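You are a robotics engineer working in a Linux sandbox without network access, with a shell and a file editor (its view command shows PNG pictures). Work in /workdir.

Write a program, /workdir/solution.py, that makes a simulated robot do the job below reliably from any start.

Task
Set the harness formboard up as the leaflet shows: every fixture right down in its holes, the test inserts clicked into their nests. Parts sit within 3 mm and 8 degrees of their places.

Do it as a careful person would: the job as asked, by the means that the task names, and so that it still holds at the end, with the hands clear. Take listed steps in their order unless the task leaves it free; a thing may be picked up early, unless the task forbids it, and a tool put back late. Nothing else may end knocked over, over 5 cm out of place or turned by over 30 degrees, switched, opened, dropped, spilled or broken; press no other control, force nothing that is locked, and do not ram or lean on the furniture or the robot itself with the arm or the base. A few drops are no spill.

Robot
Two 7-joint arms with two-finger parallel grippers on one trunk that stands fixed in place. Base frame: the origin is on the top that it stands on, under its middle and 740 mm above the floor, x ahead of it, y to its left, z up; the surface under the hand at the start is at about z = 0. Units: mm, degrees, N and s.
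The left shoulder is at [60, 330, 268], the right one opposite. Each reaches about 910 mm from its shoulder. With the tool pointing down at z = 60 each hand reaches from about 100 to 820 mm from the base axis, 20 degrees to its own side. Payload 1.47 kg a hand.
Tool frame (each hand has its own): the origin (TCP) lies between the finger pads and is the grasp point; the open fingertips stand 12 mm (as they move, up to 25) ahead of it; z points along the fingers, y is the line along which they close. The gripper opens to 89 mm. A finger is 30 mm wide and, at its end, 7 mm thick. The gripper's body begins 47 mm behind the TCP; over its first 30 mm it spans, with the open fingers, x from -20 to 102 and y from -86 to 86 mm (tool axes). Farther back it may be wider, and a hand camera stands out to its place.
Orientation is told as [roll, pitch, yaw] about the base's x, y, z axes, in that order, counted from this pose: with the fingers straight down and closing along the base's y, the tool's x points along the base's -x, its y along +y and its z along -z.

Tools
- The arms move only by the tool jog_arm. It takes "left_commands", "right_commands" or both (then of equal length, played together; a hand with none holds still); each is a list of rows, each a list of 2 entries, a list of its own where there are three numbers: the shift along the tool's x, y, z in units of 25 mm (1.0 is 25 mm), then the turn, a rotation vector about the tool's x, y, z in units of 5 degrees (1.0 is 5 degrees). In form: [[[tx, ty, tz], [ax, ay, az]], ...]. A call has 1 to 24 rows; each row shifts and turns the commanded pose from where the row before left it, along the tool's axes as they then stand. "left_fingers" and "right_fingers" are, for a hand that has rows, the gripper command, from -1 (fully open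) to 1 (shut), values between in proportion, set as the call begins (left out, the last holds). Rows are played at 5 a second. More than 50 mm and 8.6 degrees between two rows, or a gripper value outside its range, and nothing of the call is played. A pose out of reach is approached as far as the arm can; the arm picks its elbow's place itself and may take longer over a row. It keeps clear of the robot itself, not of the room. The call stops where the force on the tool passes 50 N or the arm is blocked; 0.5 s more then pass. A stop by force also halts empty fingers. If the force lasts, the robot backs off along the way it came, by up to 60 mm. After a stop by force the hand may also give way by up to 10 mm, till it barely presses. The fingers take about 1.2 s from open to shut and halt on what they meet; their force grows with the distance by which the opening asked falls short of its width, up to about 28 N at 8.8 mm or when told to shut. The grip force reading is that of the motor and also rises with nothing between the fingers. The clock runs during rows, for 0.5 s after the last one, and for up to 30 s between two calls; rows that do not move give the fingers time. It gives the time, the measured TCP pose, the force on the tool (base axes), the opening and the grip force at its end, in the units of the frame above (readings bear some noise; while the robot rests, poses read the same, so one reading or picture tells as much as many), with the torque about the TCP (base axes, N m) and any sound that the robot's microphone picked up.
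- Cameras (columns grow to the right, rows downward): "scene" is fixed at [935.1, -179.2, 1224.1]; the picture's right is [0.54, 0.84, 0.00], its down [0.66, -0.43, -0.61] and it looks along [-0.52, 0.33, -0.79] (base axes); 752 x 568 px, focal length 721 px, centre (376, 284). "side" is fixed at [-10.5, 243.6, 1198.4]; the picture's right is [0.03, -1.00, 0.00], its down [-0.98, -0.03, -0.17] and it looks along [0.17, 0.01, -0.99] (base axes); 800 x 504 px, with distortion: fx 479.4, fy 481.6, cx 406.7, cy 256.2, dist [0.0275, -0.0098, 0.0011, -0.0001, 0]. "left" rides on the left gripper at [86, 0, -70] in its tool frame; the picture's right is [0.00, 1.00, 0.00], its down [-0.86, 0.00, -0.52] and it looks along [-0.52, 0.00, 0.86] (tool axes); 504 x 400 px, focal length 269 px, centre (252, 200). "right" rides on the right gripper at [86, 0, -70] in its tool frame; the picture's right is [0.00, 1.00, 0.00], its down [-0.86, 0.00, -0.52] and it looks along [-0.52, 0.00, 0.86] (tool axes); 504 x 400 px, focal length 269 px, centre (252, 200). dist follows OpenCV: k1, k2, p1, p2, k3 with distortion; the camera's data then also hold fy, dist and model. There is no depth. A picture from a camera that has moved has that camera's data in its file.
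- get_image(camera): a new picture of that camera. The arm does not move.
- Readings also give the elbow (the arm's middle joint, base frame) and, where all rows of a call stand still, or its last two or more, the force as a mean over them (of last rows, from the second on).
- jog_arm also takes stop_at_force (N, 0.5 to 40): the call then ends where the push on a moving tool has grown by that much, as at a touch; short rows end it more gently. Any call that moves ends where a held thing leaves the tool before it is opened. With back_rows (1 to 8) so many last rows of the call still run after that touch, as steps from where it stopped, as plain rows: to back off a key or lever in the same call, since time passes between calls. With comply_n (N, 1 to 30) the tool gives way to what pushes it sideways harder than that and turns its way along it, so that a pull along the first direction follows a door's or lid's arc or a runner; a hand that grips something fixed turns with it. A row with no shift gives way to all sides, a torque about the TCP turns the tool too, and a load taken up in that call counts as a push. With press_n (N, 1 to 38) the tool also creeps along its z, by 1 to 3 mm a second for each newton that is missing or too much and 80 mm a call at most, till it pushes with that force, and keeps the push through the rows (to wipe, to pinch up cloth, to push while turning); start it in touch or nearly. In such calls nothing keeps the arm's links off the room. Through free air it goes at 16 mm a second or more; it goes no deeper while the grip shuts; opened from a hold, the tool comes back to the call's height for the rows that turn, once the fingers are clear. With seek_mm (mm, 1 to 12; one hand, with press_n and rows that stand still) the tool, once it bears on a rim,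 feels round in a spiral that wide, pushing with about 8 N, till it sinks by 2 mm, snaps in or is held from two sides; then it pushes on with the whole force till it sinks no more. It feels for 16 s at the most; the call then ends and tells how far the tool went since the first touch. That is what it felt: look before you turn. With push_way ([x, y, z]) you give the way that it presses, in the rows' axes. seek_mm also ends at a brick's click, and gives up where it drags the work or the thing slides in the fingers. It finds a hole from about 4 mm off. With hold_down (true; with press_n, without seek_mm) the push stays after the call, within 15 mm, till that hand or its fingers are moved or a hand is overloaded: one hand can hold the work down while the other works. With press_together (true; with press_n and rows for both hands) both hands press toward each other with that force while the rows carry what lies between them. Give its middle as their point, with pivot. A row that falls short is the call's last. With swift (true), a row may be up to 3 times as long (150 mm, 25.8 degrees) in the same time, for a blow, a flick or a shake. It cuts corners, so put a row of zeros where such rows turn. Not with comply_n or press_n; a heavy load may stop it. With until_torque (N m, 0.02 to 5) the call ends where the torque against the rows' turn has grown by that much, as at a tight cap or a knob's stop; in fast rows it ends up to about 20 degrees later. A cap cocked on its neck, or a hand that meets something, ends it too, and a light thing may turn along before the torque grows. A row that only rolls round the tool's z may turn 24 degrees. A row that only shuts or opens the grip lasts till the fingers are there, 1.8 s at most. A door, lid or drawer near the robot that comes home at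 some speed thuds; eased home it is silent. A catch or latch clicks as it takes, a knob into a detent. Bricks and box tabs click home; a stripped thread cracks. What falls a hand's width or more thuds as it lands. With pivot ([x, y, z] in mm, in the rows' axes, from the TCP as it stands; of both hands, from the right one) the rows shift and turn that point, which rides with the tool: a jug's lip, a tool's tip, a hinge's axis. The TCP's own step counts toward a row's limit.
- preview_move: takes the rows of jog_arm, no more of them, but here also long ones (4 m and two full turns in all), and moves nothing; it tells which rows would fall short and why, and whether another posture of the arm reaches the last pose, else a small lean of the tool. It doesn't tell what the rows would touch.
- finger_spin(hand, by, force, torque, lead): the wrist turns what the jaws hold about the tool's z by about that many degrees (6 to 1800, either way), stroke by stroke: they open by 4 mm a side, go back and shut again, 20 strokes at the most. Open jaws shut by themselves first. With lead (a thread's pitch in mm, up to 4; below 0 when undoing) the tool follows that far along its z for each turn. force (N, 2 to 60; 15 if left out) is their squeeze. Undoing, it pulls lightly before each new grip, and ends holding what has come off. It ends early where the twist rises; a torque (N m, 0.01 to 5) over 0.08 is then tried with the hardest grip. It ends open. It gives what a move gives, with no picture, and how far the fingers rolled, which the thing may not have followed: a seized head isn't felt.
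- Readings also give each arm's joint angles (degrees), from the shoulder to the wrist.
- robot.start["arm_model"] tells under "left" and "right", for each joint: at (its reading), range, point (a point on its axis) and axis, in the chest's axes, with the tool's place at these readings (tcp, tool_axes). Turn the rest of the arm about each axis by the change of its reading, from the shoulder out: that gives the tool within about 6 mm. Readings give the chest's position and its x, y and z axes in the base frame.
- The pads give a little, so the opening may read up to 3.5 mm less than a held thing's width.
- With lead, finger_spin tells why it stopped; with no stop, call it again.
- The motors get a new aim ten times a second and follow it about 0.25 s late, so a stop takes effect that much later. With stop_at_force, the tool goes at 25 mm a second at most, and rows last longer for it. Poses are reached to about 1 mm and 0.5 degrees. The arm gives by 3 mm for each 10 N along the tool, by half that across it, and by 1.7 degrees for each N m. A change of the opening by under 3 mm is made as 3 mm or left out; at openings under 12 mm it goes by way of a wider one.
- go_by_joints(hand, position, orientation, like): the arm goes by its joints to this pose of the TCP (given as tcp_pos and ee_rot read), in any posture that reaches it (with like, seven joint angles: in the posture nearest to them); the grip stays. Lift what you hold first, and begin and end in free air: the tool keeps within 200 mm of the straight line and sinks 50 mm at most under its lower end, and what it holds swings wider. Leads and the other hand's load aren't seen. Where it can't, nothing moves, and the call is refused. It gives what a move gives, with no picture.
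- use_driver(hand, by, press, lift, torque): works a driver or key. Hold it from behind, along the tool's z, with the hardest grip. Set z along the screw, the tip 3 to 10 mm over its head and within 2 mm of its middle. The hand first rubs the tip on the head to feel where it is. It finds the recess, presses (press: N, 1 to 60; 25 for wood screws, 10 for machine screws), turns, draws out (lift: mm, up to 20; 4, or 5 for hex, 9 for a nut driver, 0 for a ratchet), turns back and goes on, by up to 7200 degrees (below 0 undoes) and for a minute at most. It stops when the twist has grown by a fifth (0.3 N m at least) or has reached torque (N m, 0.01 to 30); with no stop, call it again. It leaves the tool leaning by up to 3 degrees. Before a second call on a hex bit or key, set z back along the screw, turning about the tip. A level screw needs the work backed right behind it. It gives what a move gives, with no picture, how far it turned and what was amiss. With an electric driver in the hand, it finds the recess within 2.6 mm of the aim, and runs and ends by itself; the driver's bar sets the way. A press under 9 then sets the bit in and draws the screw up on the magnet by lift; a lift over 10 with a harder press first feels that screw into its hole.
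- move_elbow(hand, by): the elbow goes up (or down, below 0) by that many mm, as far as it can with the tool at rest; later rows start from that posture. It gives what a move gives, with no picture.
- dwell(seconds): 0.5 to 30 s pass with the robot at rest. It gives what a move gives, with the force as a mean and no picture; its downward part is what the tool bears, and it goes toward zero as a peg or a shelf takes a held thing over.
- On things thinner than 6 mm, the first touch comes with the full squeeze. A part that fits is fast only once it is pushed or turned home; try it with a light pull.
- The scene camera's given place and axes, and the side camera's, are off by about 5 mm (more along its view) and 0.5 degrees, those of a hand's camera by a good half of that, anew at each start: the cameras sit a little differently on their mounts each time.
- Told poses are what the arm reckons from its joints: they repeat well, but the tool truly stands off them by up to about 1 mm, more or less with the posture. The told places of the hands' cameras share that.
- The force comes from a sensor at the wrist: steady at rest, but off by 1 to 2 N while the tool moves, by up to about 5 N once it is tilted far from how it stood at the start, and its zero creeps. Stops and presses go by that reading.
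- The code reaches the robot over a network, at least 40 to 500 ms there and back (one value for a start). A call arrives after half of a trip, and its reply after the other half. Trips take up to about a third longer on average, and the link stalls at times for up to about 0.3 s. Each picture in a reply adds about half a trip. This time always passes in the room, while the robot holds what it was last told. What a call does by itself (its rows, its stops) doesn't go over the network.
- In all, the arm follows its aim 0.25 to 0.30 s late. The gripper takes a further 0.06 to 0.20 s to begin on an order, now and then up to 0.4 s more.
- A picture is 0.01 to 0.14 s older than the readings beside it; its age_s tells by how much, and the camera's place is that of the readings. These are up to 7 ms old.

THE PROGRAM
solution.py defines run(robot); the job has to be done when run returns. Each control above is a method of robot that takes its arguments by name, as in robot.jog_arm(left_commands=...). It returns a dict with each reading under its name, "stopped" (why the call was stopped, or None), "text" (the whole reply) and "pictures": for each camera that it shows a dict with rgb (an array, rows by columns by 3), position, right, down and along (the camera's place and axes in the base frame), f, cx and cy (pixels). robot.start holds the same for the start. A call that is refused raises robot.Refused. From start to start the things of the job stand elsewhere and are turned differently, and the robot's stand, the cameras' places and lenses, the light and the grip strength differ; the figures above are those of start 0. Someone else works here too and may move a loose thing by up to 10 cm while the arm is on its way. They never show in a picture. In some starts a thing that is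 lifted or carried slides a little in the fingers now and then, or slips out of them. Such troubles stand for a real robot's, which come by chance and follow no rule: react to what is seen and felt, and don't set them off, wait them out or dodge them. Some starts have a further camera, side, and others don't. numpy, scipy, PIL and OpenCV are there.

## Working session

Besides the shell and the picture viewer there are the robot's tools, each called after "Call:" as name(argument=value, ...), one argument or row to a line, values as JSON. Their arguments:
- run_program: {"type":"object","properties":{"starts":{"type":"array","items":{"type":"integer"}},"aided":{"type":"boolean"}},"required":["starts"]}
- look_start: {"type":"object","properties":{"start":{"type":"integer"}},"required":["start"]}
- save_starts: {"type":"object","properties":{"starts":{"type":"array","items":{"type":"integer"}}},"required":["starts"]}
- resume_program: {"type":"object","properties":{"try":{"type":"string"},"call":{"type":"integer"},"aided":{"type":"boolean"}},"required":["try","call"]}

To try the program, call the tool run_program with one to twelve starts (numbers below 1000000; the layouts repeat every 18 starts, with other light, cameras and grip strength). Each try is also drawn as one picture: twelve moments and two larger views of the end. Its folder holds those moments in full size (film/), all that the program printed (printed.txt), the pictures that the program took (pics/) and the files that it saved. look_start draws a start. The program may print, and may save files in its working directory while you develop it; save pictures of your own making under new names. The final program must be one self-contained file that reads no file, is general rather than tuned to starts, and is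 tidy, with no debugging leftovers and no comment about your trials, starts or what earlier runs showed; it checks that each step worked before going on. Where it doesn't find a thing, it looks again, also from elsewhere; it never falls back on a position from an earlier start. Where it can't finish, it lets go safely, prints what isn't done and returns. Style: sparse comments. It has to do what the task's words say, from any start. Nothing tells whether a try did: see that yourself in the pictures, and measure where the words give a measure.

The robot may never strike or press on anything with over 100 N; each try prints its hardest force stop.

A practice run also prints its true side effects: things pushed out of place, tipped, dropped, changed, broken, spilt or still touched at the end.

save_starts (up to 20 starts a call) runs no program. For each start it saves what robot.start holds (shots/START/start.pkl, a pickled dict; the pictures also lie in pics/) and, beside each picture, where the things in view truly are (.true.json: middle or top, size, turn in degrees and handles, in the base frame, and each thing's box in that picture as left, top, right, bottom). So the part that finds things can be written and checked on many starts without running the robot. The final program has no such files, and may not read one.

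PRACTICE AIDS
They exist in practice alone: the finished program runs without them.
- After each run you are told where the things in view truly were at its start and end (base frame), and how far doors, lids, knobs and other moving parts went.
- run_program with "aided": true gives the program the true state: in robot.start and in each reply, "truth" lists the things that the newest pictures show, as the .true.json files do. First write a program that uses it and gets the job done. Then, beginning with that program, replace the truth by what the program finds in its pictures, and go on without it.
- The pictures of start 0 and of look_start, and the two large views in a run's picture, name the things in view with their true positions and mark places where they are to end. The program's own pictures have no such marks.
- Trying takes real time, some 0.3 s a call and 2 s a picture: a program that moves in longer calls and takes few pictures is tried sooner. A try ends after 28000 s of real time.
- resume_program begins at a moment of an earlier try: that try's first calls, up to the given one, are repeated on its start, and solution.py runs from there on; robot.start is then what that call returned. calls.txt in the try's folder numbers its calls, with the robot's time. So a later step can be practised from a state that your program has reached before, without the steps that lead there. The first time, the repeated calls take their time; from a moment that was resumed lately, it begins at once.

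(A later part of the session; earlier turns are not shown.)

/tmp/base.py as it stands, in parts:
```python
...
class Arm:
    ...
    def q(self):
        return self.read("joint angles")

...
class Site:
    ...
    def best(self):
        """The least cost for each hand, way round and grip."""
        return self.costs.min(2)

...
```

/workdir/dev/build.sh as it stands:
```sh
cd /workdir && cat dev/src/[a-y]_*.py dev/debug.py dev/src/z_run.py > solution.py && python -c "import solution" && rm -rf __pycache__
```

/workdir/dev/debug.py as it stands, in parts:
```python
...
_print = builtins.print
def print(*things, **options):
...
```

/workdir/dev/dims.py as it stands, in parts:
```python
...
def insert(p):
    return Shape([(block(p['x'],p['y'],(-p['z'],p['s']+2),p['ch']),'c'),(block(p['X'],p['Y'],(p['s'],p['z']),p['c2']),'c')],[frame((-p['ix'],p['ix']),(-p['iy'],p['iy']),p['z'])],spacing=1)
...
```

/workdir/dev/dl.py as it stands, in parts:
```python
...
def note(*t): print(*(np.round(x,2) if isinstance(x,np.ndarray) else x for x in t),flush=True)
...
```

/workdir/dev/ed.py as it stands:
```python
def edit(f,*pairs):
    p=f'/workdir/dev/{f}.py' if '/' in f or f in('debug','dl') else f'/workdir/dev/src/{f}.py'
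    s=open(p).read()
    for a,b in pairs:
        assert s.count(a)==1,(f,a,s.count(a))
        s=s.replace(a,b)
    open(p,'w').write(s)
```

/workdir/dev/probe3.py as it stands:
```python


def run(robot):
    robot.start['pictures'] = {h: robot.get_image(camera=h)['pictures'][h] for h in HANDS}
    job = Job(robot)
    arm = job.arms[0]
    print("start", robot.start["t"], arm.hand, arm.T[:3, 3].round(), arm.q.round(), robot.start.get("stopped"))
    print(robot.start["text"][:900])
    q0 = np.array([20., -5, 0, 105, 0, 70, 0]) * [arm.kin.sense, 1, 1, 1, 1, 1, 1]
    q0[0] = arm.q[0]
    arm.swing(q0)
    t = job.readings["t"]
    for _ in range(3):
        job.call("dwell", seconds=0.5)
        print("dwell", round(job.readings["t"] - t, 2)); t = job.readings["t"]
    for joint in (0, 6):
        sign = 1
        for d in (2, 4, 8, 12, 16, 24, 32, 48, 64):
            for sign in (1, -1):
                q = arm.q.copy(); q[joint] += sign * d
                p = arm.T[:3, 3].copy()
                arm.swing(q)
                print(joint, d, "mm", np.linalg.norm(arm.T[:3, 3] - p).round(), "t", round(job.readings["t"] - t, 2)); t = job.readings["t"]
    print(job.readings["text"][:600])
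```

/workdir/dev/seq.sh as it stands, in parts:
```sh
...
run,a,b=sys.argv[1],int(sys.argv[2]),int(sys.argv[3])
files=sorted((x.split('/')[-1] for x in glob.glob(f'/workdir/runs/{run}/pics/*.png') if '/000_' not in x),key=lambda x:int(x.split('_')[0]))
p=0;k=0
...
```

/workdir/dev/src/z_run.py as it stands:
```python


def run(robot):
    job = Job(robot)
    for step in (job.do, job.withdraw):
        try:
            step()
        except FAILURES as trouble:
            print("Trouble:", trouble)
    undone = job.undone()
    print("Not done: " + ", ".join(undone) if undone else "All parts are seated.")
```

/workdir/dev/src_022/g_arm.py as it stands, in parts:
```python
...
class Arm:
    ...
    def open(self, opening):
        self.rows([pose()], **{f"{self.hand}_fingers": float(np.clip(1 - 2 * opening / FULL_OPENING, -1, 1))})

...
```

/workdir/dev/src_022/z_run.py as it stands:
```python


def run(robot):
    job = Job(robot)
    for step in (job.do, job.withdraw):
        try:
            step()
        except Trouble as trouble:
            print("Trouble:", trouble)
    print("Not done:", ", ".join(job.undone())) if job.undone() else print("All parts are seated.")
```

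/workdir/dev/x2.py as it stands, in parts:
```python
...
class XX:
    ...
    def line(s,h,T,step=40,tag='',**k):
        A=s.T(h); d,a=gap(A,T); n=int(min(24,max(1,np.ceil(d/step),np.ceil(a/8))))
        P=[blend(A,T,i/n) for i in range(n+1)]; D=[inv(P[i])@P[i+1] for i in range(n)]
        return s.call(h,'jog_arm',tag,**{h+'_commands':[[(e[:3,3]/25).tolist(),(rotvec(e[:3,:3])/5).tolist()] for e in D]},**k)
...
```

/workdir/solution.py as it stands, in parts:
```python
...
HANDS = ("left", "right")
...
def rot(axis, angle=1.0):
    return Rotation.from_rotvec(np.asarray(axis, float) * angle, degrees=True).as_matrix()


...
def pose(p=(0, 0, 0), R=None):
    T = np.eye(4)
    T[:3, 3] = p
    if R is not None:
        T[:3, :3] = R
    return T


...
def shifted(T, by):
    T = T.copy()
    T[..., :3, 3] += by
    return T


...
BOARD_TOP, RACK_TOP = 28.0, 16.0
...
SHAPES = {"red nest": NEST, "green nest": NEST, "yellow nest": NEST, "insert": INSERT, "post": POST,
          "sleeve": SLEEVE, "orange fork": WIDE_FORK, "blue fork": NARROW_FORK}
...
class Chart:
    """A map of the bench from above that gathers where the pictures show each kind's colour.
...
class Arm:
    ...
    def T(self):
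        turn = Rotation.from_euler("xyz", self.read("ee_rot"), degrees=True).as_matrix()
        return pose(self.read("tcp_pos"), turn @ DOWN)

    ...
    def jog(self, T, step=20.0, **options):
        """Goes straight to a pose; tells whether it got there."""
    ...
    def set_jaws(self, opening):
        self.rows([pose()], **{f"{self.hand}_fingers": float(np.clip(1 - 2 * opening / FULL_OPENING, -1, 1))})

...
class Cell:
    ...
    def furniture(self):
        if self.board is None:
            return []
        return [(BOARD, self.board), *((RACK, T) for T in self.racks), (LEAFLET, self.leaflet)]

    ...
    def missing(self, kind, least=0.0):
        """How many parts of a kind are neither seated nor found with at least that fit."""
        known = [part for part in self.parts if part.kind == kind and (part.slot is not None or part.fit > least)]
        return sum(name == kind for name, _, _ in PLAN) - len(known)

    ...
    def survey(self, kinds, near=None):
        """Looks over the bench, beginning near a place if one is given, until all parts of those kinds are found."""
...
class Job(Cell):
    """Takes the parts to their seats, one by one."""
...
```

Call:
resume_program(
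  try="036_start88",
  call=261,
)

```text
start 88: the program crashed; ended at 581 s after 42 calls; force stops 0; side effects: none; picture: runs/038_start88/film.png
truly, at the start (base frame, mm): orange routing fork middle [287.0, 356.0, 32.0], turned 72.0 degrees; orange routing fork middle [269.0, 611.0, 32.0], turned -25.0 degrees; blue routing fork middle [474.0, 325.0, 8.0], turned 150.0 degrees; blue routing fork middle [156.0, 195.0, 32.0], turned 3.0 degrees; blue routing fork middle [104.0, 436.0, 32.0], turned 162.0 degrees; blue routing fork middle [450.0, 469.0, 32.0], turned -5.0 degrees; corner post middle [511.0, 438.0, 29.0], turned 158.0 degrees; corner sleeve middle [349.0, -160.0, 13.0], turned 103.0 degrees; corner post middle [361.0, 625.0, 29.0], turned -135.0 degrees; corner sleeve middle [502.0, -310.0, 13.0], turned -64.0 degrees; red connector nest middle [350.0, -225.0, 20.0], turned -90.0 degrees; green connector nest middle [240.0, -225.0, 20.0], turned -90.0 degrees; yellow connector nest middle [295.0, -225.0, 20.0], turned -90.0 degrees; test insert middle [385.0, -310.0, 27.0], turned -48.0 degrees; test insert middle [258.0, -399.0, 11.0], turned -65.0 degrees; test insert middle [308.0, -305.0, 27.0], turned 98.0 degrees
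truly, at the end (base frame, mm): orange routing fork middle [287.0, 356.0, 32.0], turned 72.0 degrees; blue routing fork middle [474.0, 325.0, 8.0], turned 150.0 degrees; blue routing fork middle [156.0, 195.0, 32.0], turned 3.0 degrees; blue routing fork middle [104.0, 436.0, 32.0], turned 162.0 degrees; blue routing fork middle [450.0, 469.0, 32.0], turned -5.0 degrees; corner post middle [511.0, 438.0, 29.0], turned 158.0 degrees; corner sleeve middle [349.0, -160.0, 13.0], turned 103.0 degrees; corner post middle [361.0, 625.0, 29.0], turned -135.0 degrees; corner sleeve middle [502.0, -310.0, 13.0], turned -64.0 degrees; red connector nest middle [325.0, 300.0, 32.0], turned 90.0 degrees; green connector nest middle [373.0, 697.0, 21.0], turned 133.0 degrees; yellow connector nest middle [295.0, -225.0, 20.0], turned -90.0 degrees; test insert middle [385.0, -310.0, 27.0], turned -48.0 degrees; test insert middle [258.0, -399.0, 11.0], turned -65.0 degrees; test insert middle [308.0, -305.0, 27.0], turned 98.0 degrees
start 515.6 left [508. 580. 130.] [ -29.    6.   -3.  136.   96.   22. -120.] None
t: 515.6
left_tcp_pos: [507.8, 580.3, 129.8]
left_ee_rot: [0.0, 44.9, 179.9]
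left_contact_force: [-0.9, -0.2, -0.5]
left_wrist_torque: [0.03, -0.11, 0.03]
left_width: 47.9
left_grip_force: 27.8
left_joint angles: [-28.8, 5.7, -2.8, 136.5, 96.2, 22.1, -120.1]
left_elbow: [130.0, 371.1, 553.9]
right_tcp_pos: [-318.2, -648.0, 350.9]
right_ee_rot: [-9.5, 2.7, -34.1]
right_contact_force: [-0.1, -0.4, -0.4]
right_wrist_torque: [0.06, -0.02, -0.01]
right_width: 54.1
right_grip_force: 0.0
right_joint angles: [-135.1, -5.1, -4.6, 105.2, -0.5, 70.0, 74.3]
right_elbow: [39.0, -345.1, 565.0]
chest position: [0.0, -0.1, 268.0]
chest axes: [[1.0, 0.0002, 0.0], [-0.0002, 1.0, 0.0], [0.0, 0.0, 1.0]]
dwell 1.2
dwell 1.2
dwell 1.1
0 2 mm 18.0 t 1.0
0 2 mm 17.0 t 1.7
0 4 mm 34.0 t 1.0
0 4 mm 35.0 t 1.1
0 8 mm 69.0 t 1.1
0 8 mm 68.0 t 1.1
0 12 mm 102.0 t 2.0
0 12 mm 102.0 t 2.0
0 16 mm 138.0 t 1.5
0 16 mm 137.0 t 1.4
0 24 mm 203.0 t 2.1
0 24 mm 203.0 t 2.3
0 32 mm 271.0 t 2.4
0 32 mm 270.0 t 2.4
0 48 mm 399.0 t 2.7
0 48 mm 402.0 t 2.0
0 64 mm 523.0 t 2.1
0 64 mm 523.0 t 3.0
6 2 mm 1.0 t 1.0
6 2 mm 1.0 t 0.9
6 4 mm 1.0 t 1.0
6 4 mm 1.0 t 1.0
6 8 mm 0.0 t 1.0
6 8 mm 0.0 t 1.1
6 12 mm 1.0 t 1.1
6 12 mm 0.0 t 1.1
6 16 mm 1.0 t 1.3
6 16 mm 1.0 t 1.3
6 24 mm 1.0 t 1.4
6 24 mm 0.0 t 1.4
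6 32 mm 0.0 t 1.6
6 32 mm 1.0 t 1.7
6 48 mm 0.0 t 1.9
6 48 mm 1.0 t 1.8
6 64 mm 1.0 t 2.2
Traceback (most recent call last):
  File "solution.py", line 2168, in run
    arm.swing(q)
    ~~~~~~~~~^^^
  File "solution.py", line 1050, in swing
    raise Trouble(f"the {self.hand} arm was stopped on its way: {reply.get('stopped')}")
<run_path>.Trouble: the left arm was stopped on its way: stopped (left hand): the held thing left the tool; the commanded pose is now the measured one
```

```bash
cd /workdir && cp dev/solution_034.py solution.py; ls runs/037_start88/* runs/038_start88/*; head -8 runs/038_start88/calls.txt; tail -3 runs/038_start88/calls.txt
python - <<'EOF'
import cv2,glob,numpy as np
fs=sorted(glob.glob('/workdir/runs/038_start88/pics/*left.png'))+sorted(glob.glob('/workdir/runs/037_start88/pics/*left.png'))
print(fs)
ims=[cv2.imread(f) for f in fs]
cv2.imwrite('/workdir/dev/v/a.png',np.hstack(ims))
EOF
```

```text
runs/037_start88/calls.txt
runs/037_start88/film.png
runs/037_start88/printed.txt
runs/037_start88/solution.py
runs/038_start88/calls.txt
runs/038_start88/film.png
runs/038_start88/printed.txt
runs/038_start88/solution.py

runs/037_start88/film:
00_0s.png
01_27s.png
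02_48s.png
03_76s.png
04_108s.png
05_135s.png
06_161s.png
07_203s.png
08_274s.png
09_372s.png
10_439s.png
11_516s.png

runs/038_start88/film:
00_514s.png
01_514s.png
02_541s.png
03_541s.png
04_541s.png
05_541s.png
06_571s.png
07_571s.png
08_571s.png
09_571s.png
10_581s.png
11_581s.png

runs/038_start88/pics:
303_left.json
303_left.png
304_right.json
304_right.png
1 1.3 s jog_arm
2 2.6 s jog_arm
3 4.7 s go_by_joints
4 6.7 s go_by_joints
5 9.4 s go_by_joints
6 11.4 s go_by_joints
7 13.4 s go_by_joints
8 15.1 s go_by_joints
301 576.5 s go_by_joints
302 578.7 s go_by_joints
303 581.0 s go_by_joints
['/workdir/runs/038_start88/pics/303_left.png']
```

View /workdir/dev/v/a.png

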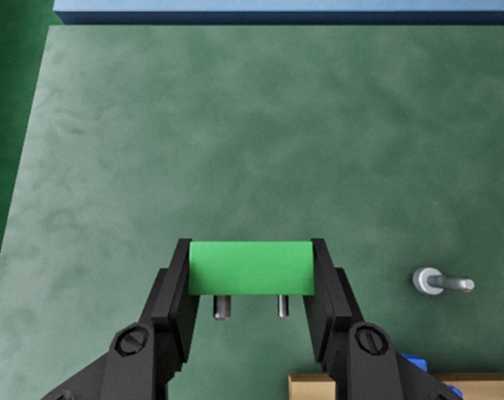

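View /workdir/runs/038_start88/film.png

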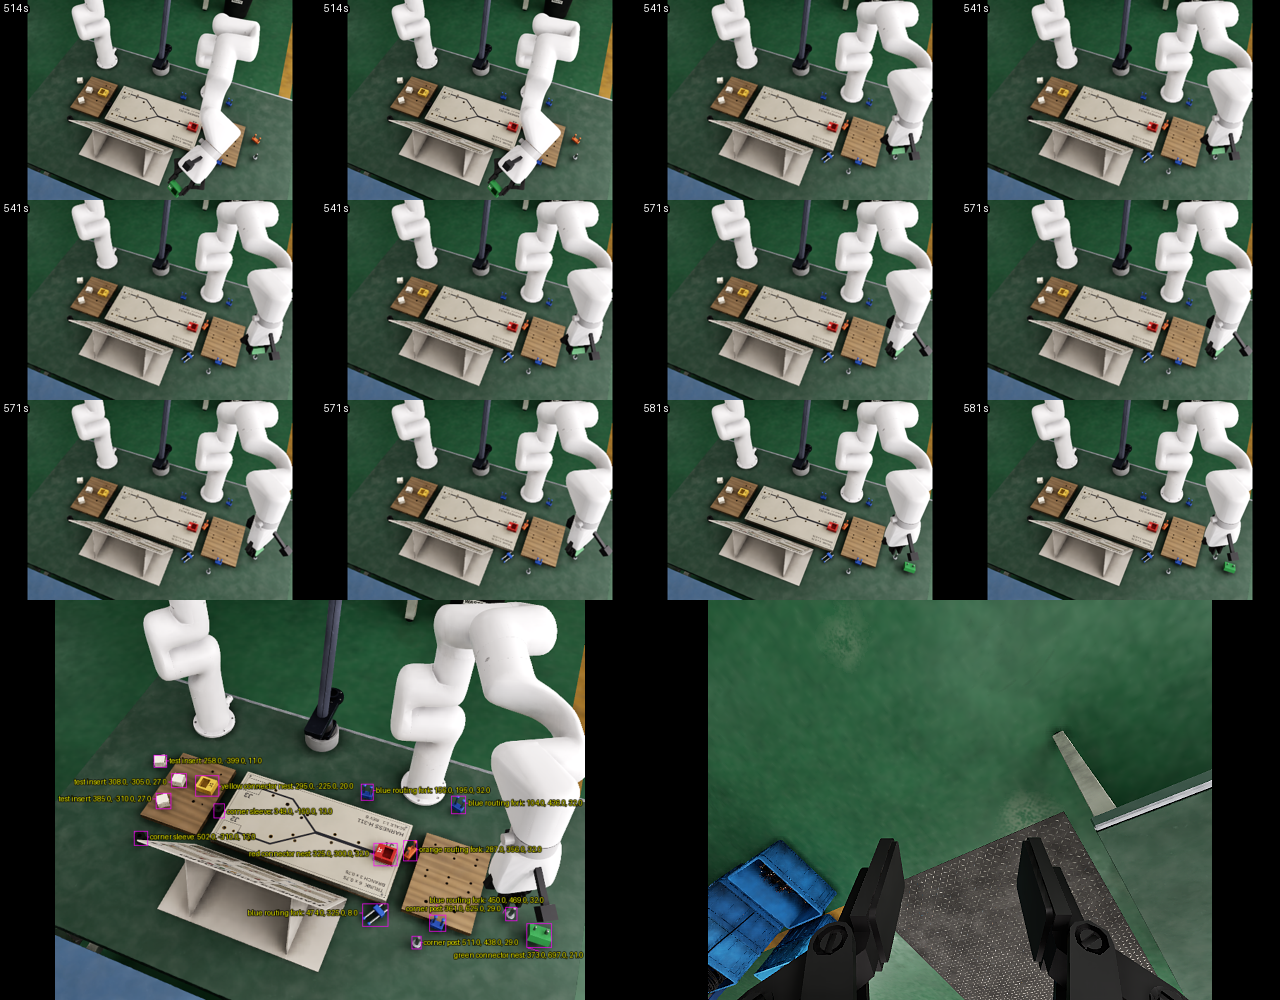

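```bash
cd /workdir && python - <<'EOF'
import json,cv2,numpy as np,glob
def top(run,names,by):
    xs=np.arange(-200,950,3.);ys=np.arange(by-800,by+800,3.)
    X,Y=np.meshgrid(xs,ys,indexing='ij');P=np.stack([X,Y,0*X],-1)
    out=np.zeros(X.shape+(3,),np.uint8);best=np.full(X.shape,0.0)
    for f in names:
        d=json.load(open(f[:-4]+'.json'));im=cv2.imread(f)
        R=np.array([d['right'],d['down'],d['along']]);c=(P-np.array(d['position']))@R.T
        u=d['f']*c[...,0]/c[...,2]+d['cx'];v=d['f']*c[...,1]/c[...,2]+d['cy']
        ok=(c[...,2]>10)&(u>0)&(v>0)&(u<im.shape[1]-1)&(v<(225 if 'scene' not in f else im.shape[0]-1))
        ray=P-np.array(d['position']);q=np.abs(ray[...,2])/np.linalg.norm(ray,axis=-1)*(0.3 if 'scene' in f else 1)
        w=cv2.remap(im,u.astype('f4'),v.astype('f4'),cv2.INTER_LINEAR);m=ok&(q>best);out[m]=w[m];best[m]=q[m]
    for x in (-100,-40,710,800): cv2.line(out,(0,int((x+200)/3)),(out.shape[1],int((x+200)/3)),(0,0,255) if x in(-40,710) else (0,255,255),1)
    for y in (-655,655): cv2.line(out,(int((y+800)/3),0),(int((y+800)/3),out.shape[0]),(0,0,255),1)
    cv2.putText(out,run,(4,14),0,0.5,(255,255,255),1)
    return out
ims=[]
for run,by in (('036_start88',100),('035_start87',300),('035_start82',-250),('036_start90',250),('036_start99',-200),('035_start83',50)):
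    fs=sorted(glob.glob(f'runs/{run}/pics/*.png'),key=lambda f:int(f.split('/')[-1].split('_')[0]))
    fs=[f for f in fs if 'side' not in f and '000_' not in f]
    fs=[f for f in fs if 'scene' in f or json.load(open(f[:-4]+'.json'))['position'][2]>300][:40]
    ims.append(top(run,fs,by))
cv2.imwrite('dev/v/a.png',np.vstack([np.hstack(ims[:3]),np.hstack(ims[3:])]))
EOF
```

```text
(no output)
```

View /workdir/dev/v/a.png

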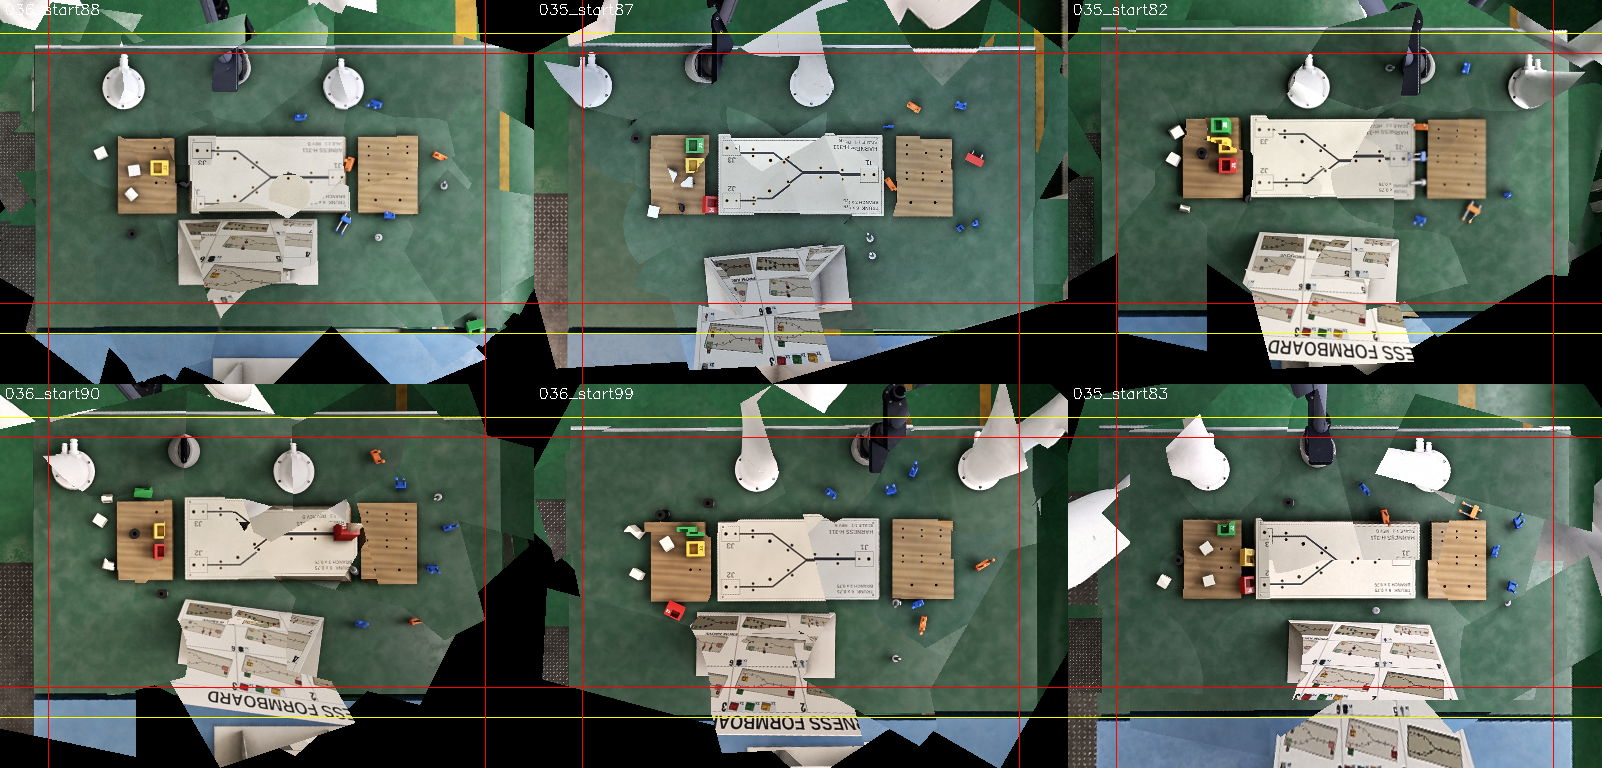

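```bash
cd /workdir && grep -n "BOARD_TOP *=\|BOARD_TOP,\|^RACK\|^BOARD" dev/src/b_models.py | head; sed -n "$(grep -n '    def gather' dev/src/h_cell.py | cut -d: -f1),\$p" dev/src/h_cell.py; grep -n "survey(" dev/src/*.py; sed -n 1,60p dev/debug.py
```

```text
143:BOARD_TOP, RACK_TOP = 28.0, 16.0
165:            marks.append(ring(bore / 2, BOARD_TOP, *(place + rot(Z, turn) @ [x, y, 0])[:2], 10))
170:BOARD = board_shape()
171:RACK = Shape([block(115, 85, (0, RACK_TOP))], spacing=4, detail=100)
    def gather(self, kind, chart, tried, least):
        """Takes a closer look at the likeliest places of a kind's missing parts, and keeps the best fits."""
        def fresh(point):
            known = tried + [part.place for part in self.parts if (SHAPES[kind], part.shape) not in MATES]
            return all(np.linalg.norm((point - p)[:2]) > 14 for p in known) and self.vacant(point[None])[0]

        rough = []
        for point in itertools.islice(filter(fresh, chart.peaks(kind)), 8 + 2 * self.missing(kind)):
            views = self.showing(point, 600)[:3]
            if views:
                rough.append(Part(kind, *fit_part(kind, views, point + 5 * Z, 16, self.things())))
        for guess in sorted(rough, key=lambda part: -part.fit):
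            if guess.fit < least or self.missing(kind, SURE) <= 0:
                break
            if fresh(guess.place) and not any(map(guess.overlaps, self.parts)):
                tried.append(guess.place)
                part = self.inspect(kind, guess.place)
                if part and not any(map(part.overlaps, self.parts)):
                    self.parts.append(part)
        while self.missing(kind) < 0:
            self.parts.remove(min(self.loose(kind), key=lambda part: part.fit))

    def survey(self, kinds, near=None):
        """Looks over the bench, beginning near a place if one is given, until all parts of those kinds are found."""
        self.views, tried = [], {kind: [] for kind in kinds}
        chart = Chart([335, self.board[1, 3]], (375, 655), self.furniture())
        interest = self.vacant(chart.points) * np.where(np.abs(chart.points[:, 2] - BOARD_TOP - 15) < 1, 0.4, 1)
        interest *= np.exp(-(((chart.points - self.board[:3, 3]) / [330, 640, 999]) ** 4).sum(1))
        if near is not None:
            closeness = np.exp(-np.sum((chart.points - near)[:, :2] ** 2, 1) / 130 ** 2)
            interest, chart.bias = (interest > 0) * (0.03 * interest + closeness), 1 + 2 * closeness
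        for attempt, shots in enumerate((9, 4, 5, 5, 5) if near is None else (2, 3, 7, 5, 5)):
            for _ in range(shots):
                target = chart.next_target(interest, 90 if shots > 6 else 40)
                view = self.look_at(target, 340, 12 + 6 * attempt, self.showing(target, 450)[:3])
                if view:
                    chart.add(view)
            for kind in sorted(kinds, key=lambda kind: PAINTS[kind][1][0], reverse=True):
                if self.missing(kind, SURE):
                    self.gather(kind, chart, tried[kind], 0.3 - 0.05 * attempt)
            if not any(self.missing(kind, SURE - 0.04 * attempt) for kind in kinds):
                return
dev/src/h_cell.py:180:    def survey(self, kinds, near=None):
dev/src/k_job.py:60:            self.survey([kind])
dev/src/k_job.py:419:                self.survey([part.kind], part.place)
dev/src/k_job.py:428:        self.survey(SHAPES)


# ---- development only
import pickle, time, traceback
_state = {"cell": None, "calls": 0, "pics": 0, "t0": time.time()}


import builtins, sys
_print = builtins.print


def print(*things, **options):
    if options:
        return _print(*things, **options)
    note("TROUBLE" if things[0] == "Trouble:" else "PRINT", *things[things[0] == "Trouble:":])
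    if sys.exc_info()[0] not in (None, Trouble):
        note(traceback.format_exc())
    if things[0] != "Trouble:":
        _print(*things)


def note(*things):
    cell = _state["cell"]
    t = cell.readings.get("t", 0) if cell else 0
    with open("log.txt", "a") as f, np.printoptions(suppress=True, linewidth=200):
        print(f"[c{_state['calls']} p{_state['pics']} t{t:.0f} w{time.time() - _state['t0']:.0f}]",
              *(np.round(t, 2) if isinstance(t, np.ndarray) else round(float(t), 2) if isinstance(t, (float, np.floating)) else t for t in things), file=f)


class _Spy:
    def __init__(self, robot):
        self._robot = robot

    def __getattr__(self, name):
        item = getattr(self._robot, name)
        if name in ("start", "Refused"):
            return item

        def wrapped(**arguments):
            _state["calls"] += name != "preview_move"
            _state["pics"] += name == "get_image"
            try:
                reply = item(**arguments)
            except self._robot.Refused as e:
                note("   REFUSED", name, str(e)[:200], {k: np.round(v, 0).tolist() if not isinstance(v, str) else v for k, v in arguments.items() if "commands" not in k})
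                raise
            extra = {k: str(v)[:230] for k, v in reply.items() if not k.startswith(("left_", "right_", "chest", "stopped in")) and "joints allow" not in k and k not in ("t", "taken", "text", "stopped", "heard", "pictures")}
            if extra and "preview" not in name or "short" in str(extra):
                note("   +", name, extra)
            if reply.get("stopped") and "as much as was asked" not in reply["stopped"] and "it sank" not in reply["stopped"] or reply.get("heard"):
                note("   *", name, "stopped:", str(reply.get("stopped"))[:150], "heard:", reply.get("heard"))
            return reply
        return wrapped


_look = Arm.look


def _logged_look(self):
    view = _look(self)
```

```bash
cd /workdir && sed -n "$(grep -n '^BOARD_TOP' solution.py | head -1 | cut -d: -f1),+14p" solution.py; sed -n 1,22p solution.py
```

```text
BOARD_TOP, RACK_TOP = 28.0, 16.0
PINS = {NEST: [(13.5, 0, 8.3), (-13.5, 0, 5.3)], POST: [(0, 0, 8.3)],
        WIDE_FORK: [(0, 13, 6.2), (0, -13, 6.2)], NARROW_FORK: [(0, 9, 6.2), (0, -9, 6.2)]}
# The leaflet's plan in the board's frame, in its order: part, place, turn.
PLAN = [("red nest", (0, 200, 32), 90), ("green nest", (75, -203, 32), -90), ("yellow nest", (-75, -203, 32), -90),
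        ("insert", (0, 205, 52), 90), ("insert", (75, -208, 52), -90), ("insert", (-75, -208, 52), -90),
        ("post", (54, -92, 45), 0), ("post", (-54, -92, 45), 0),
        ("sleeve", (54, -92, 51), 0), ("sleeve", (-54, -92, 51), 0),
        ("orange fork", (0, 125, 47.5), 90), ("orange fork", (0, 60, 47.5), 90),
        ("blue fork", (35.5, -35, 47.5), -51.7), ("blue fork", (-35.5, -35, 47.5), 51.7),
        ("blue fork", (75, -140, 47.5), 90), ("blue fork", (-75, -140, 47.5), 90)]
BEARERS = {3: 0, 4: 1, 5: 2, 8: 6, 9: 7}
SHAPES = {"red nest": NEST, "green nest": NEST, "yellow nest": NEST, "insert": INSERT, "post": POST,
          "sleeve": SLEEVE, "orange fork": WIDE_FORK, "blue fork": NARROW_FORK}

"""Sets up the harness formboard: nests, inserts, posts, sleeves, orange forks, blue forks."""
import functools
import itertools
from collections import namedtuple

import cv2
import numpy as np
from numpy.lib.stride_tricks import sliding_window_view
from scipy import ndimage
from scipy.optimize import least_squares, linear_sum_assignment
from scipy.sparse.csgraph import dijkstra
from scipy.spatial import ConvexHull
from scipy.spatial.transform import Rotation

# ---------------------------------------------------------------- geometry (mm, degrees)

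X, Y, Z = np.eye(3)
DOWN = np.diag([-1.0, 1.0, -1.0])
HANDS = ("left", "right")


def unit(v):
```

```bash
cd /workdir && cp -r dev/src dev/src_034 && python - <<'EOF'
import sys; sys.path.insert(0,'dev'); sys.dont_write_bytecode=True
from ed import edit
edit('b_models',("BOARD_TOP, RACK_TOP = 28.0, 16.0\n","BOARD_TOP, RACK_TOP = 28.0, 16.0\nBENCH_MIDDLE, BENCH_SPAN = np.array([38, 0]), np.array([416, 698])\n"))
edit('h_cell',
("def gather(self, kind, chart, tried, least):","def gather(self, kind, chart, tried, attempt):"),
("8 + 2 * self.missing(kind)):","8 + 2 * self.missing(kind) + 3 * attempt):"),
("if guess.fit < least or","if guess.fit < 0.3 - 0.05 * attempt or"),
("tried[kind], 0.3 - 0.05 * attempt)","tried[kind], attempt)"),
('''    def survey(self, kinds, near=None):
        """Looks over the bench, beginning near a place if one is given, until all parts of those kinds are found."""
''','''    def survey(self, kinds, near=None, rim=0):
        """Looks over the bench up to its rim, first near a place if one is given, until those kinds are all found."""
'''),
('''        chart = Chart([335, self.board[1, 3]], (375, 655), self.furniture())
''','''        chart = Chart(self.board[:2, 3] + BENCH_MIDDLE, BENCH_SPAN - rim, self.furniture())
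        likely = np.maximum(np.exp(-(((chart.points - self.board[:3, 3]) / [330, 640, 999]) ** 4).sum(1)), 0.15)
'''),
('''        interest *= np.exp(-(((chart.points - self.board[:3, 3]) / [330, 640, 999]) ** 4).sum(1))
''','''        interest, chart.bias = interest * likely, np.minimum(3 * likely, 1)
'''),
("(0.03 * interest + closeness), 1 + 2 * closeness","(0.03 * interest + closeness), chart.bias + 2 * closeness"))
edit('k_job',("self.survey(SHAPES)","self.survey(SHAPES, rim=40)"))
edit('j_plan',
("    return [poses for cost, poses in sorted(options, key=lambda option: option[0]) if np.isfinite(cost)]",
"""    options.sort(key=lambda option: option[0] + np.linalg.norm(option[1][0, :3, 3] - part.place) / 500)
    return [poses for cost, poses in options if np.isfinite(cost)]"""),
('cheapest first with the move that follows.','cheapest first with the way there and the move that follows.'))
EOF
sh dev/final.sh; diff dev/solution_034.py solution.py; sh dev/build.sh; sed -n 60,140p dev/debug.py
```

```text
2160 lines; longest 120 ; suspicious: []
unused globals set()
unused methods set()
unread attributes set()
231a232
> BENCH_MIDDLE, BENCH_SPAN = np.array([38, 0]), np.array([416, 698])
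1317c1318
<     def gather(self, kind, chart, tried, least):
---
>     def gather(self, kind, chart, tried, attempt):
1324c1325
<         for point in itertools.islice(filter(fresh, chart.peaks(kind)), 8 + 2 * self.missing(kind)):
---
>         for point in itertools.islice(filter(fresh, chart.peaks(kind)), 8 + 2 * self.missing(kind) + 3 * attempt):
1329c1330
<             if guess.fit < least or self.missing(kind, SURE) <= 0:
---
>             if guess.fit < 0.3 - 0.05 * attempt or self.missing(kind, SURE) <= 0:
1339,1340c1340,1341
<     def survey(self, kinds, near=None):
<         """Looks over the bench, beginning near a place if one is given, until all parts of those kinds are found."""
---
>     def survey(self, kinds, near=None, rim=0):
>         """Looks over the bench up to its rim, first near a place if one is given, until those kinds are all found."""
1342c1343,1344
<         chart = Chart([335, self.board[1, 3]], (375, 655), self.furniture())
---
>         chart = Chart(self.board[:2, 3] + BENCH_MIDDLE, BENCH_SPAN - rim, self.furniture())
>         likely = np.maximum(np.exp(-(((chart.points - self.board[:3, 3]) / [330, 640, 999]) ** 4).sum(1)), 0.15)
1344c1346
<         interest *= np.exp(-(((chart.points - self.board[:3, 3]) / [330, 640, 999]) ** 4).sum(1))
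---
>         interest, chart.bias = interest * likely, np.minimum(3 * likely, 1)
1347c1349
<             interest, chart.bias = (interest > 0) * (0.03 * interest + closeness), 1 + 2 * closeness
---
>             interest, chart.bias = (interest > 0) * (0.03 * interest + closeness), chart.bias + 2 * closeness
1356c1358
<                     self.gather(kind, chart, tried[kind], 0.3 - 0.05 * attempt)
---
>                     self.gather(kind, chart, tried[kind], attempt)
1661c1663
<     """Sets of poses in which to put a part down, cheapest first with the move that follows.
---
>     """Sets of poses in which to put a part down, cheapest first with the way there and the move that follows.
1682c1684,1685
<     return [poses for cost, poses in sorted(options, key=lambda option: option[0]) if np.isfinite(cost)]
---
>     options.sort(key=lambda option: option[0] + np.linalg.norm(option[1][0, :3, 3] - part.place) / 500)
>     return [poses for cost, poses in options if np.isfinite(cost)]
2096c2099
<         self.survey(SHAPES)
---
>         self.survey(SHAPES, rim=40)
    view = _look(self)
    names = {id(globals()[n]): n for n in ("FINGER", "MAST", "COLUMN", "LEAFLET")}
    cell = self.cell
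    record = dict(n=_state["pics"], call=_state["calls"], hand=self.hand, T=view.T, f=view.f, centre=view.centre, slack=view.slack, gain=view.gain, spheres=view.spheres,
                  blockers=[(names[id(s)], T) for s, T in view.blockers], tool=self.T, opening=self.opening, q=self.q, board=cell.board, armboard=self.board,
                  leaflet=cell.leaflet, racks=cell.racks, load=self.load and (self.load[0].kind, self.load[1]),
                  parts=[(p.kind, p.T, p.slot, p.fit) for p in cell.parts])
    with open("views.pkl", "ab") as f:
        pickle.dump(record, f)
    return view


Arm.look = _logged_look
_init = Cell.__init__


def _logged_init(self, robot):
    _state["cell"] = None
    if "left" not in robot.start.get("pictures", {}):
        robot.start["pictures"] = {hand: robot.get_image(camera=hand)["pictures"][hand] for hand in HANDS}
        open("resumed.txt", "w").write("1")
    _init(self, _Spy(robot))
    _state["cell"] = self


Cell.__init__ = _logged_init
```

Call:
resume_program(
  try="036_start88",
  call=265,
)

```text
start 88: the program crashed; ended at 523 s after 0 calls; force stops 0; side effects: hb nest1 is still touched; picture: runs/039_start88/film.png
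truly, at the start (base frame, mm): orange routing fork middle [287.0, 356.0, 32.0], turned 72.0 degrees; orange routing fork middle [269.0, 611.0, 32.0], turned -25.0 degrees; blue routing fork middle [474.0, 325.0, 8.0], turned 150.0 degrees; blue routing fork middle [156.0, 195.0, 32.0], turned 3.0 degrees; blue routing fork middle [104.0, 436.0, 32.0], turned 162.0 degrees; blue routing fork middle [450.0, 469.0, 32.0], turned -5.0 degrees; corner post middle [511.0, 438.0, 29.0], turned 158.0 degrees; corner sleeve middle [349.0, -160.0, 13.0], turned 103.0 degrees; corner post middle [361.0, 625.0, 29.0], turned -135.0 degrees; corner sleeve middle [502.0, -310.0, 13.0], turned -64.0 degrees; red connector nest middle [350.0, -225.0, 20.0], turned -90.0 degrees; green connector nest middle [240.0, -225.0, 20.0], turned -90.0 degrees; yellow connector nest middle [295.0, -225.0, 20.0], turned -90.0 degrees; test insert middle [385.0, -310.0, 27.0], turned -48.0 degrees; test insert middle [258.0, -399.0, 11.0], turned -65.0 degrees; test insert middle [308.0, -305.0, 27.0], turned 98.0 degrees
truly, at the end (base frame, mm): orange routing fork middle [287.0, 356.0, 32.0], turned 72.0 degrees; blue routing fork middle [474.0, 325.0, 8.0], turned 150.0 degrees; blue routing fork middle [156.0, 195.0, 32.0], turned 3.0 degrees; blue routing fork middle [104.0, 436.0, 32.0], turned 162.0 degrees; blue routing fork middle [450.0, 469.0, 32.0], turned -5.0 degrees; corner post middle [511.0, 438.0, 29.0], turned 158.0 degrees; corner sleeve middle [349.0, -160.0, 13.0], turned 103.0 degrees; corner post middle [361.0, 625.0, 29.0], turned -135.0 degrees; corner sleeve middle [502.0, -310.0, 13.0], turned -64.0 degrees; red connector nest middle [325.0, 300.0, 32.0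], turned 90.0 degrees; green connector nest middle [575.0, 539.0, 236.0], turned 45.0 degrees; yellow connector nest middle [295.0, -225.0, 20.0], turned -90.0 degrees; test insert middle [385.0, -310.0, 27.0], turned -48.0 degrees; test insert middle [258.0, -399.0, 11.0], turned -65.0 degrees; test insert middle [308.0, -305.0, 27.0], turned 98.0 degrees
Traceback (most recent call last):
  File "solution.py", line 2256, in run
    job = Job(robot)
  File "solution.py", line 1718, in __init__
    super().__init__(robot)
    ~~~~~~~~~~~~~~~~^^^^^^^
  File "solution.py", line 2248, in _logged_init
    _init(self, _Spy(robot))
    ~~~~~^^^^^^^^^^^^^^^^^^^
  File "solution.py", line 1177, in __init__
    self.arms = [Arm(self, hand) for hand in HANDS]
                 ~~~^^^^^^^^^^^^
  File "solution.py", line 914, in __init__
    self.mount = inv(self.T) @ camera_pose(start["pictures"][hand])
                                           ~~~~~~~~~~~~~~~~~^^^^^^
KeyError: 'right'
```

```bash
cd /workdir && python - <<'EOF'
import sys; sys.path.insert(0,'dev'); sys.dont_write_bytecode=True
from ed import edit
edit('debug',('if "left" not in robot.start.get("pictures", {}):','if not set(HANDS) <= set(robot.start.get("pictures", {})):'))
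EOF
cat > dev/probe4.py <<'EOF'


_run = run


def run(robot):
    job = Job(robot)
    arm = job.arms[0]
    _print("held at", arm.T[:3, 3].round(), arm.opening)
    R = rot(Z, 25) @ arm.T[:3, :3]
    arm.jog(pose([742, 700, 110], R), 20)
    arm.jog(pose([742, 700, 10], R), 4, stop_at_force=3)
    arm.set_jaws(70)
    arm.jog(shifted(arm.T, Z * 120), 10)
    arm.jog(pose([560, 600, 250], R), 20)
    _print("put down; hand at", arm.T[:3, 3].round())
    robot.start.update({k: v for k, v in job.readings.items() if k != "pictures"})
    robot.start["pictures"] = {}
    _run(robot)
EOF
sh dev/build.sh; cat dev/probe4.py >> solution.py; python -c "import sys; sys.dont_write_bytecode=True; import solution"
```

```text
(no output)
```

Call:
resume_program(
  try="036_start88",
  call=261,
)

```text
start 88: the program ran to its end; ended at 2420 s after 1031 calls; force stops 0; side effects: none; picture: runs/040_start88/film.png
truly, at the start (base frame, mm): orange routing fork middle [287.0, 356.0, 32.0], turned 72.0 degrees; orange routing fork middle [269.0, 611.0, 32.0], turned -25.0 degrees; blue routing fork middle [474.0, 325.0, 8.0], turned 150.0 degrees; blue routing fork middle [156.0, 195.0, 32.0], turned 3.0 degrees; blue routing fork middle [104.0, 436.0, 32.0], turned 162.0 degrees; blue routing fork middle [450.0, 469.0, 32.0], turned -5.0 degrees; corner post middle [511.0, 438.0, 29.0], turned 158.0 degrees; corner sleeve middle [349.0, -160.0, 13.0], turned 103.0 degrees; corner post middle [361.0, 625.0, 29.0], turned -135.0 degrees; corner sleeve middle [502.0, -310.0, 13.0], turned -64.0 degrees; red connector nest middle [350.0, -225.0, 20.0], turned -90.0 degrees; green connector nest middle [240.0, -225.0, 20.0], turned -90.0 degrees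; yellow connector nest middle [295.0, -225.0, 20.0], turned -90.0 degrees; test insert middle [385.0, -310.0, 27.0], turned -48.0 degrees; test insert middle [258.0, -399.0, 11.0], turned -65.0 degrees; test insert middle [308.0, -305.0, 27.0], turned 98.0 degrees
truly, at the end (base frame, mm): orange routing fork middle [325.0, 225.0, 48.0], turned 90.0 degrees; orange routing fork middle [325.0, 160.0, 48.0], turned 90.0 degrees; blue routing fork middle [360.0, 65.0, 48.0], turned 129.0 degrees; blue routing fork middle [400.0, -40.0, 48.0], turned -90.0 degrees; blue routing fork middle [250.0, -40.0, 48.0], turned -90.0 degrees; blue routing fork middle [289.0, 65.0, 48.0], turned 53.0 degrees; corner post middle [379.0, 9.0, 45.0], turned 106.0 degrees; corner sleeve middle [272.0, 8.0, 51.0], turned 12.0 degrees; corner post middle [271.0, 8.0, 45.0], turned 129.0 degrees; corner sleeve middle [379.0, 9.0, 51.0], turned -148.0 degrees; red connector nest middle [325.0, 300.0, 32.0], turned 90.0 degrees; green connector nest middle [400.0, -103.0, 32.0], turned -90.0 degrees; yellow connector nest middle [250.0, -103.0, 32.0], turned -90.0 degrees; test insert middle [400.0, -108.0, 52.0], turned 90.0 degrees; test insert middle [325.0, 305.0, 52.0], turned -90.0 degrees; test insert middle [250.0, -108.0, 52.0], turned 90.0 degrees
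held at [508. 580. 130.] 47.9
put down; hand at [560. 599. 250.]
All parts are seated.
```

```bash
cd /workdir && sh dev/final.sh; grep -n -i "green\|TROUBLE\|survey" runs/040_start88/log.txt | cut -c1-220 | head -50
```

```text
2160 lines; longest 120 ; suspicious: []
unused globals set()
unused methods set()
unread attributes set()
7:[c144 p32 t790 w219] inspect green nest [749.88 705.4   22.51] -> [751.01 705.63  19.78] 0.61 2
24:[c208 p47 t943 w381] plan green nest [750.91 705.62  19.94] [0. 1. 0.] slot 1 cost inf
26:[c213 p48 t957 w395] pick green nest left 48 6.0 tilt 30 seen [-0.58 -0.41  0.09] 0.3 0.73 0.97 
31:[c237 p51 t1001 w436] inspect green nest [519.64 580.84  21.69] -> [519.65 580.74  20.08] 0.75 2
32:[c237 p51 t1001 w436] plan green nest [519.63 580.77  20.  ] [ 0.  1. -0.] slot 1 cost inf
34:[c241 p52 t1023 w462] pick green nest left 48 6.0 tilt 30 seen [0.19 0.02 0.01] 0.6 0.86 0.95 
39:[c266 p55 t1068 w501] inspect green nest [519.84 580.23  15.65] -> [519.66 580.32  16.13] 0.84 2
40:[c266 p55 t1068 w502] plan green nest [519.68 580.3   16.05] [-0. -0.  1.] slot 1 cost 0.7
41:[c270 p56 t1075 w507] pick green nest left 40 6.0 tilt 0 seen [ 0.04 -0.2   0.08] 0.2 0.89 0.93 
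51:[c310 p60 t1141 w570]   sits green nest 1 [-0.01 -0.52 -1.19] 0.24 0.8
204:[c792 p108 t2080 w1478] TROUBLE the blue fork did not come up
```

View /workdir/runs/040_start88/film.png

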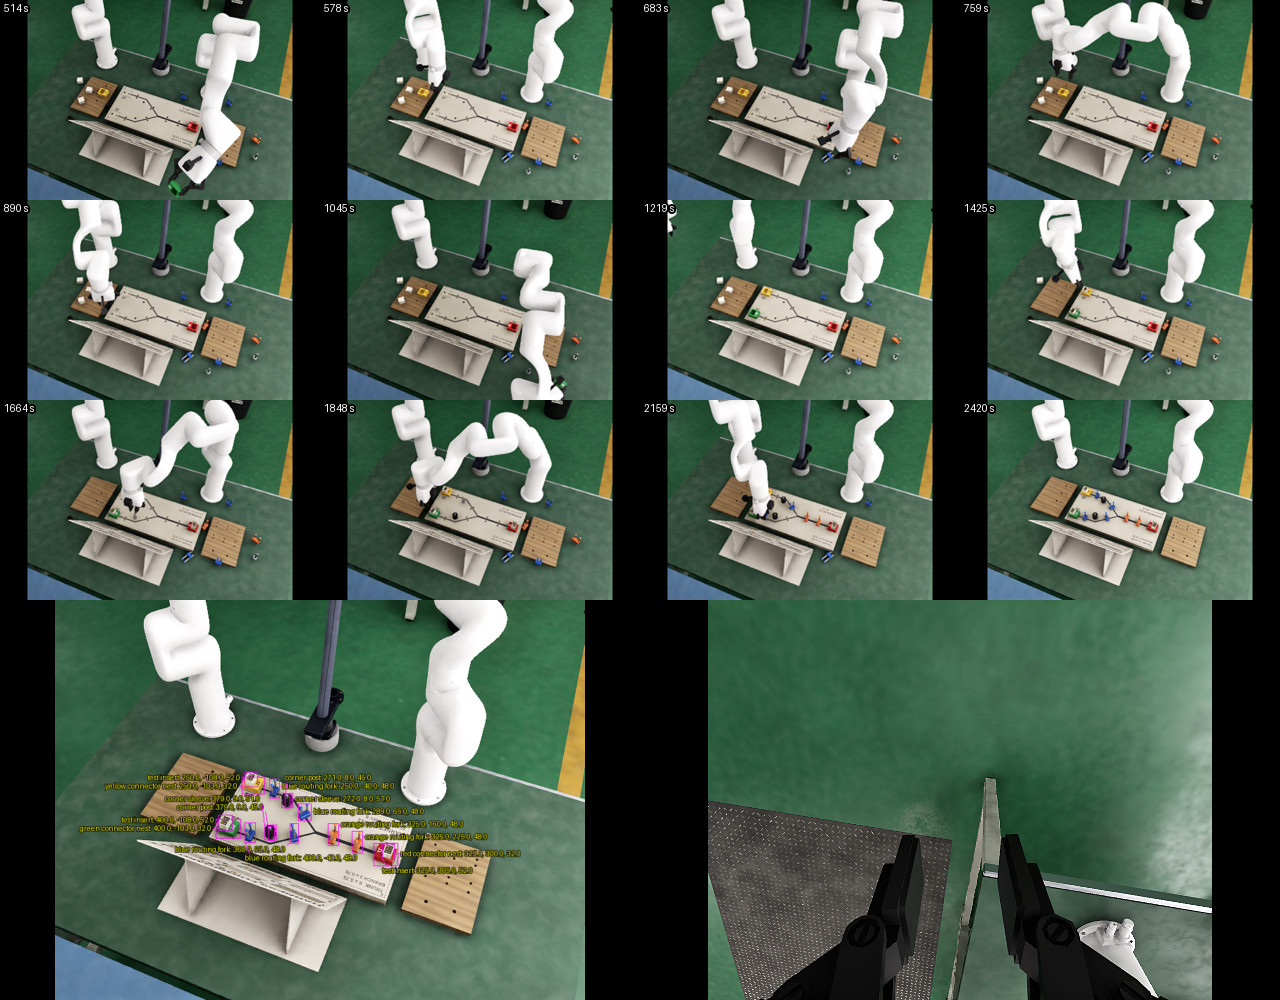

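```bash
cd /workdir && cp solution.py dev/solution_041.py; grep -c "note(" solution.py
```

```text
0
```

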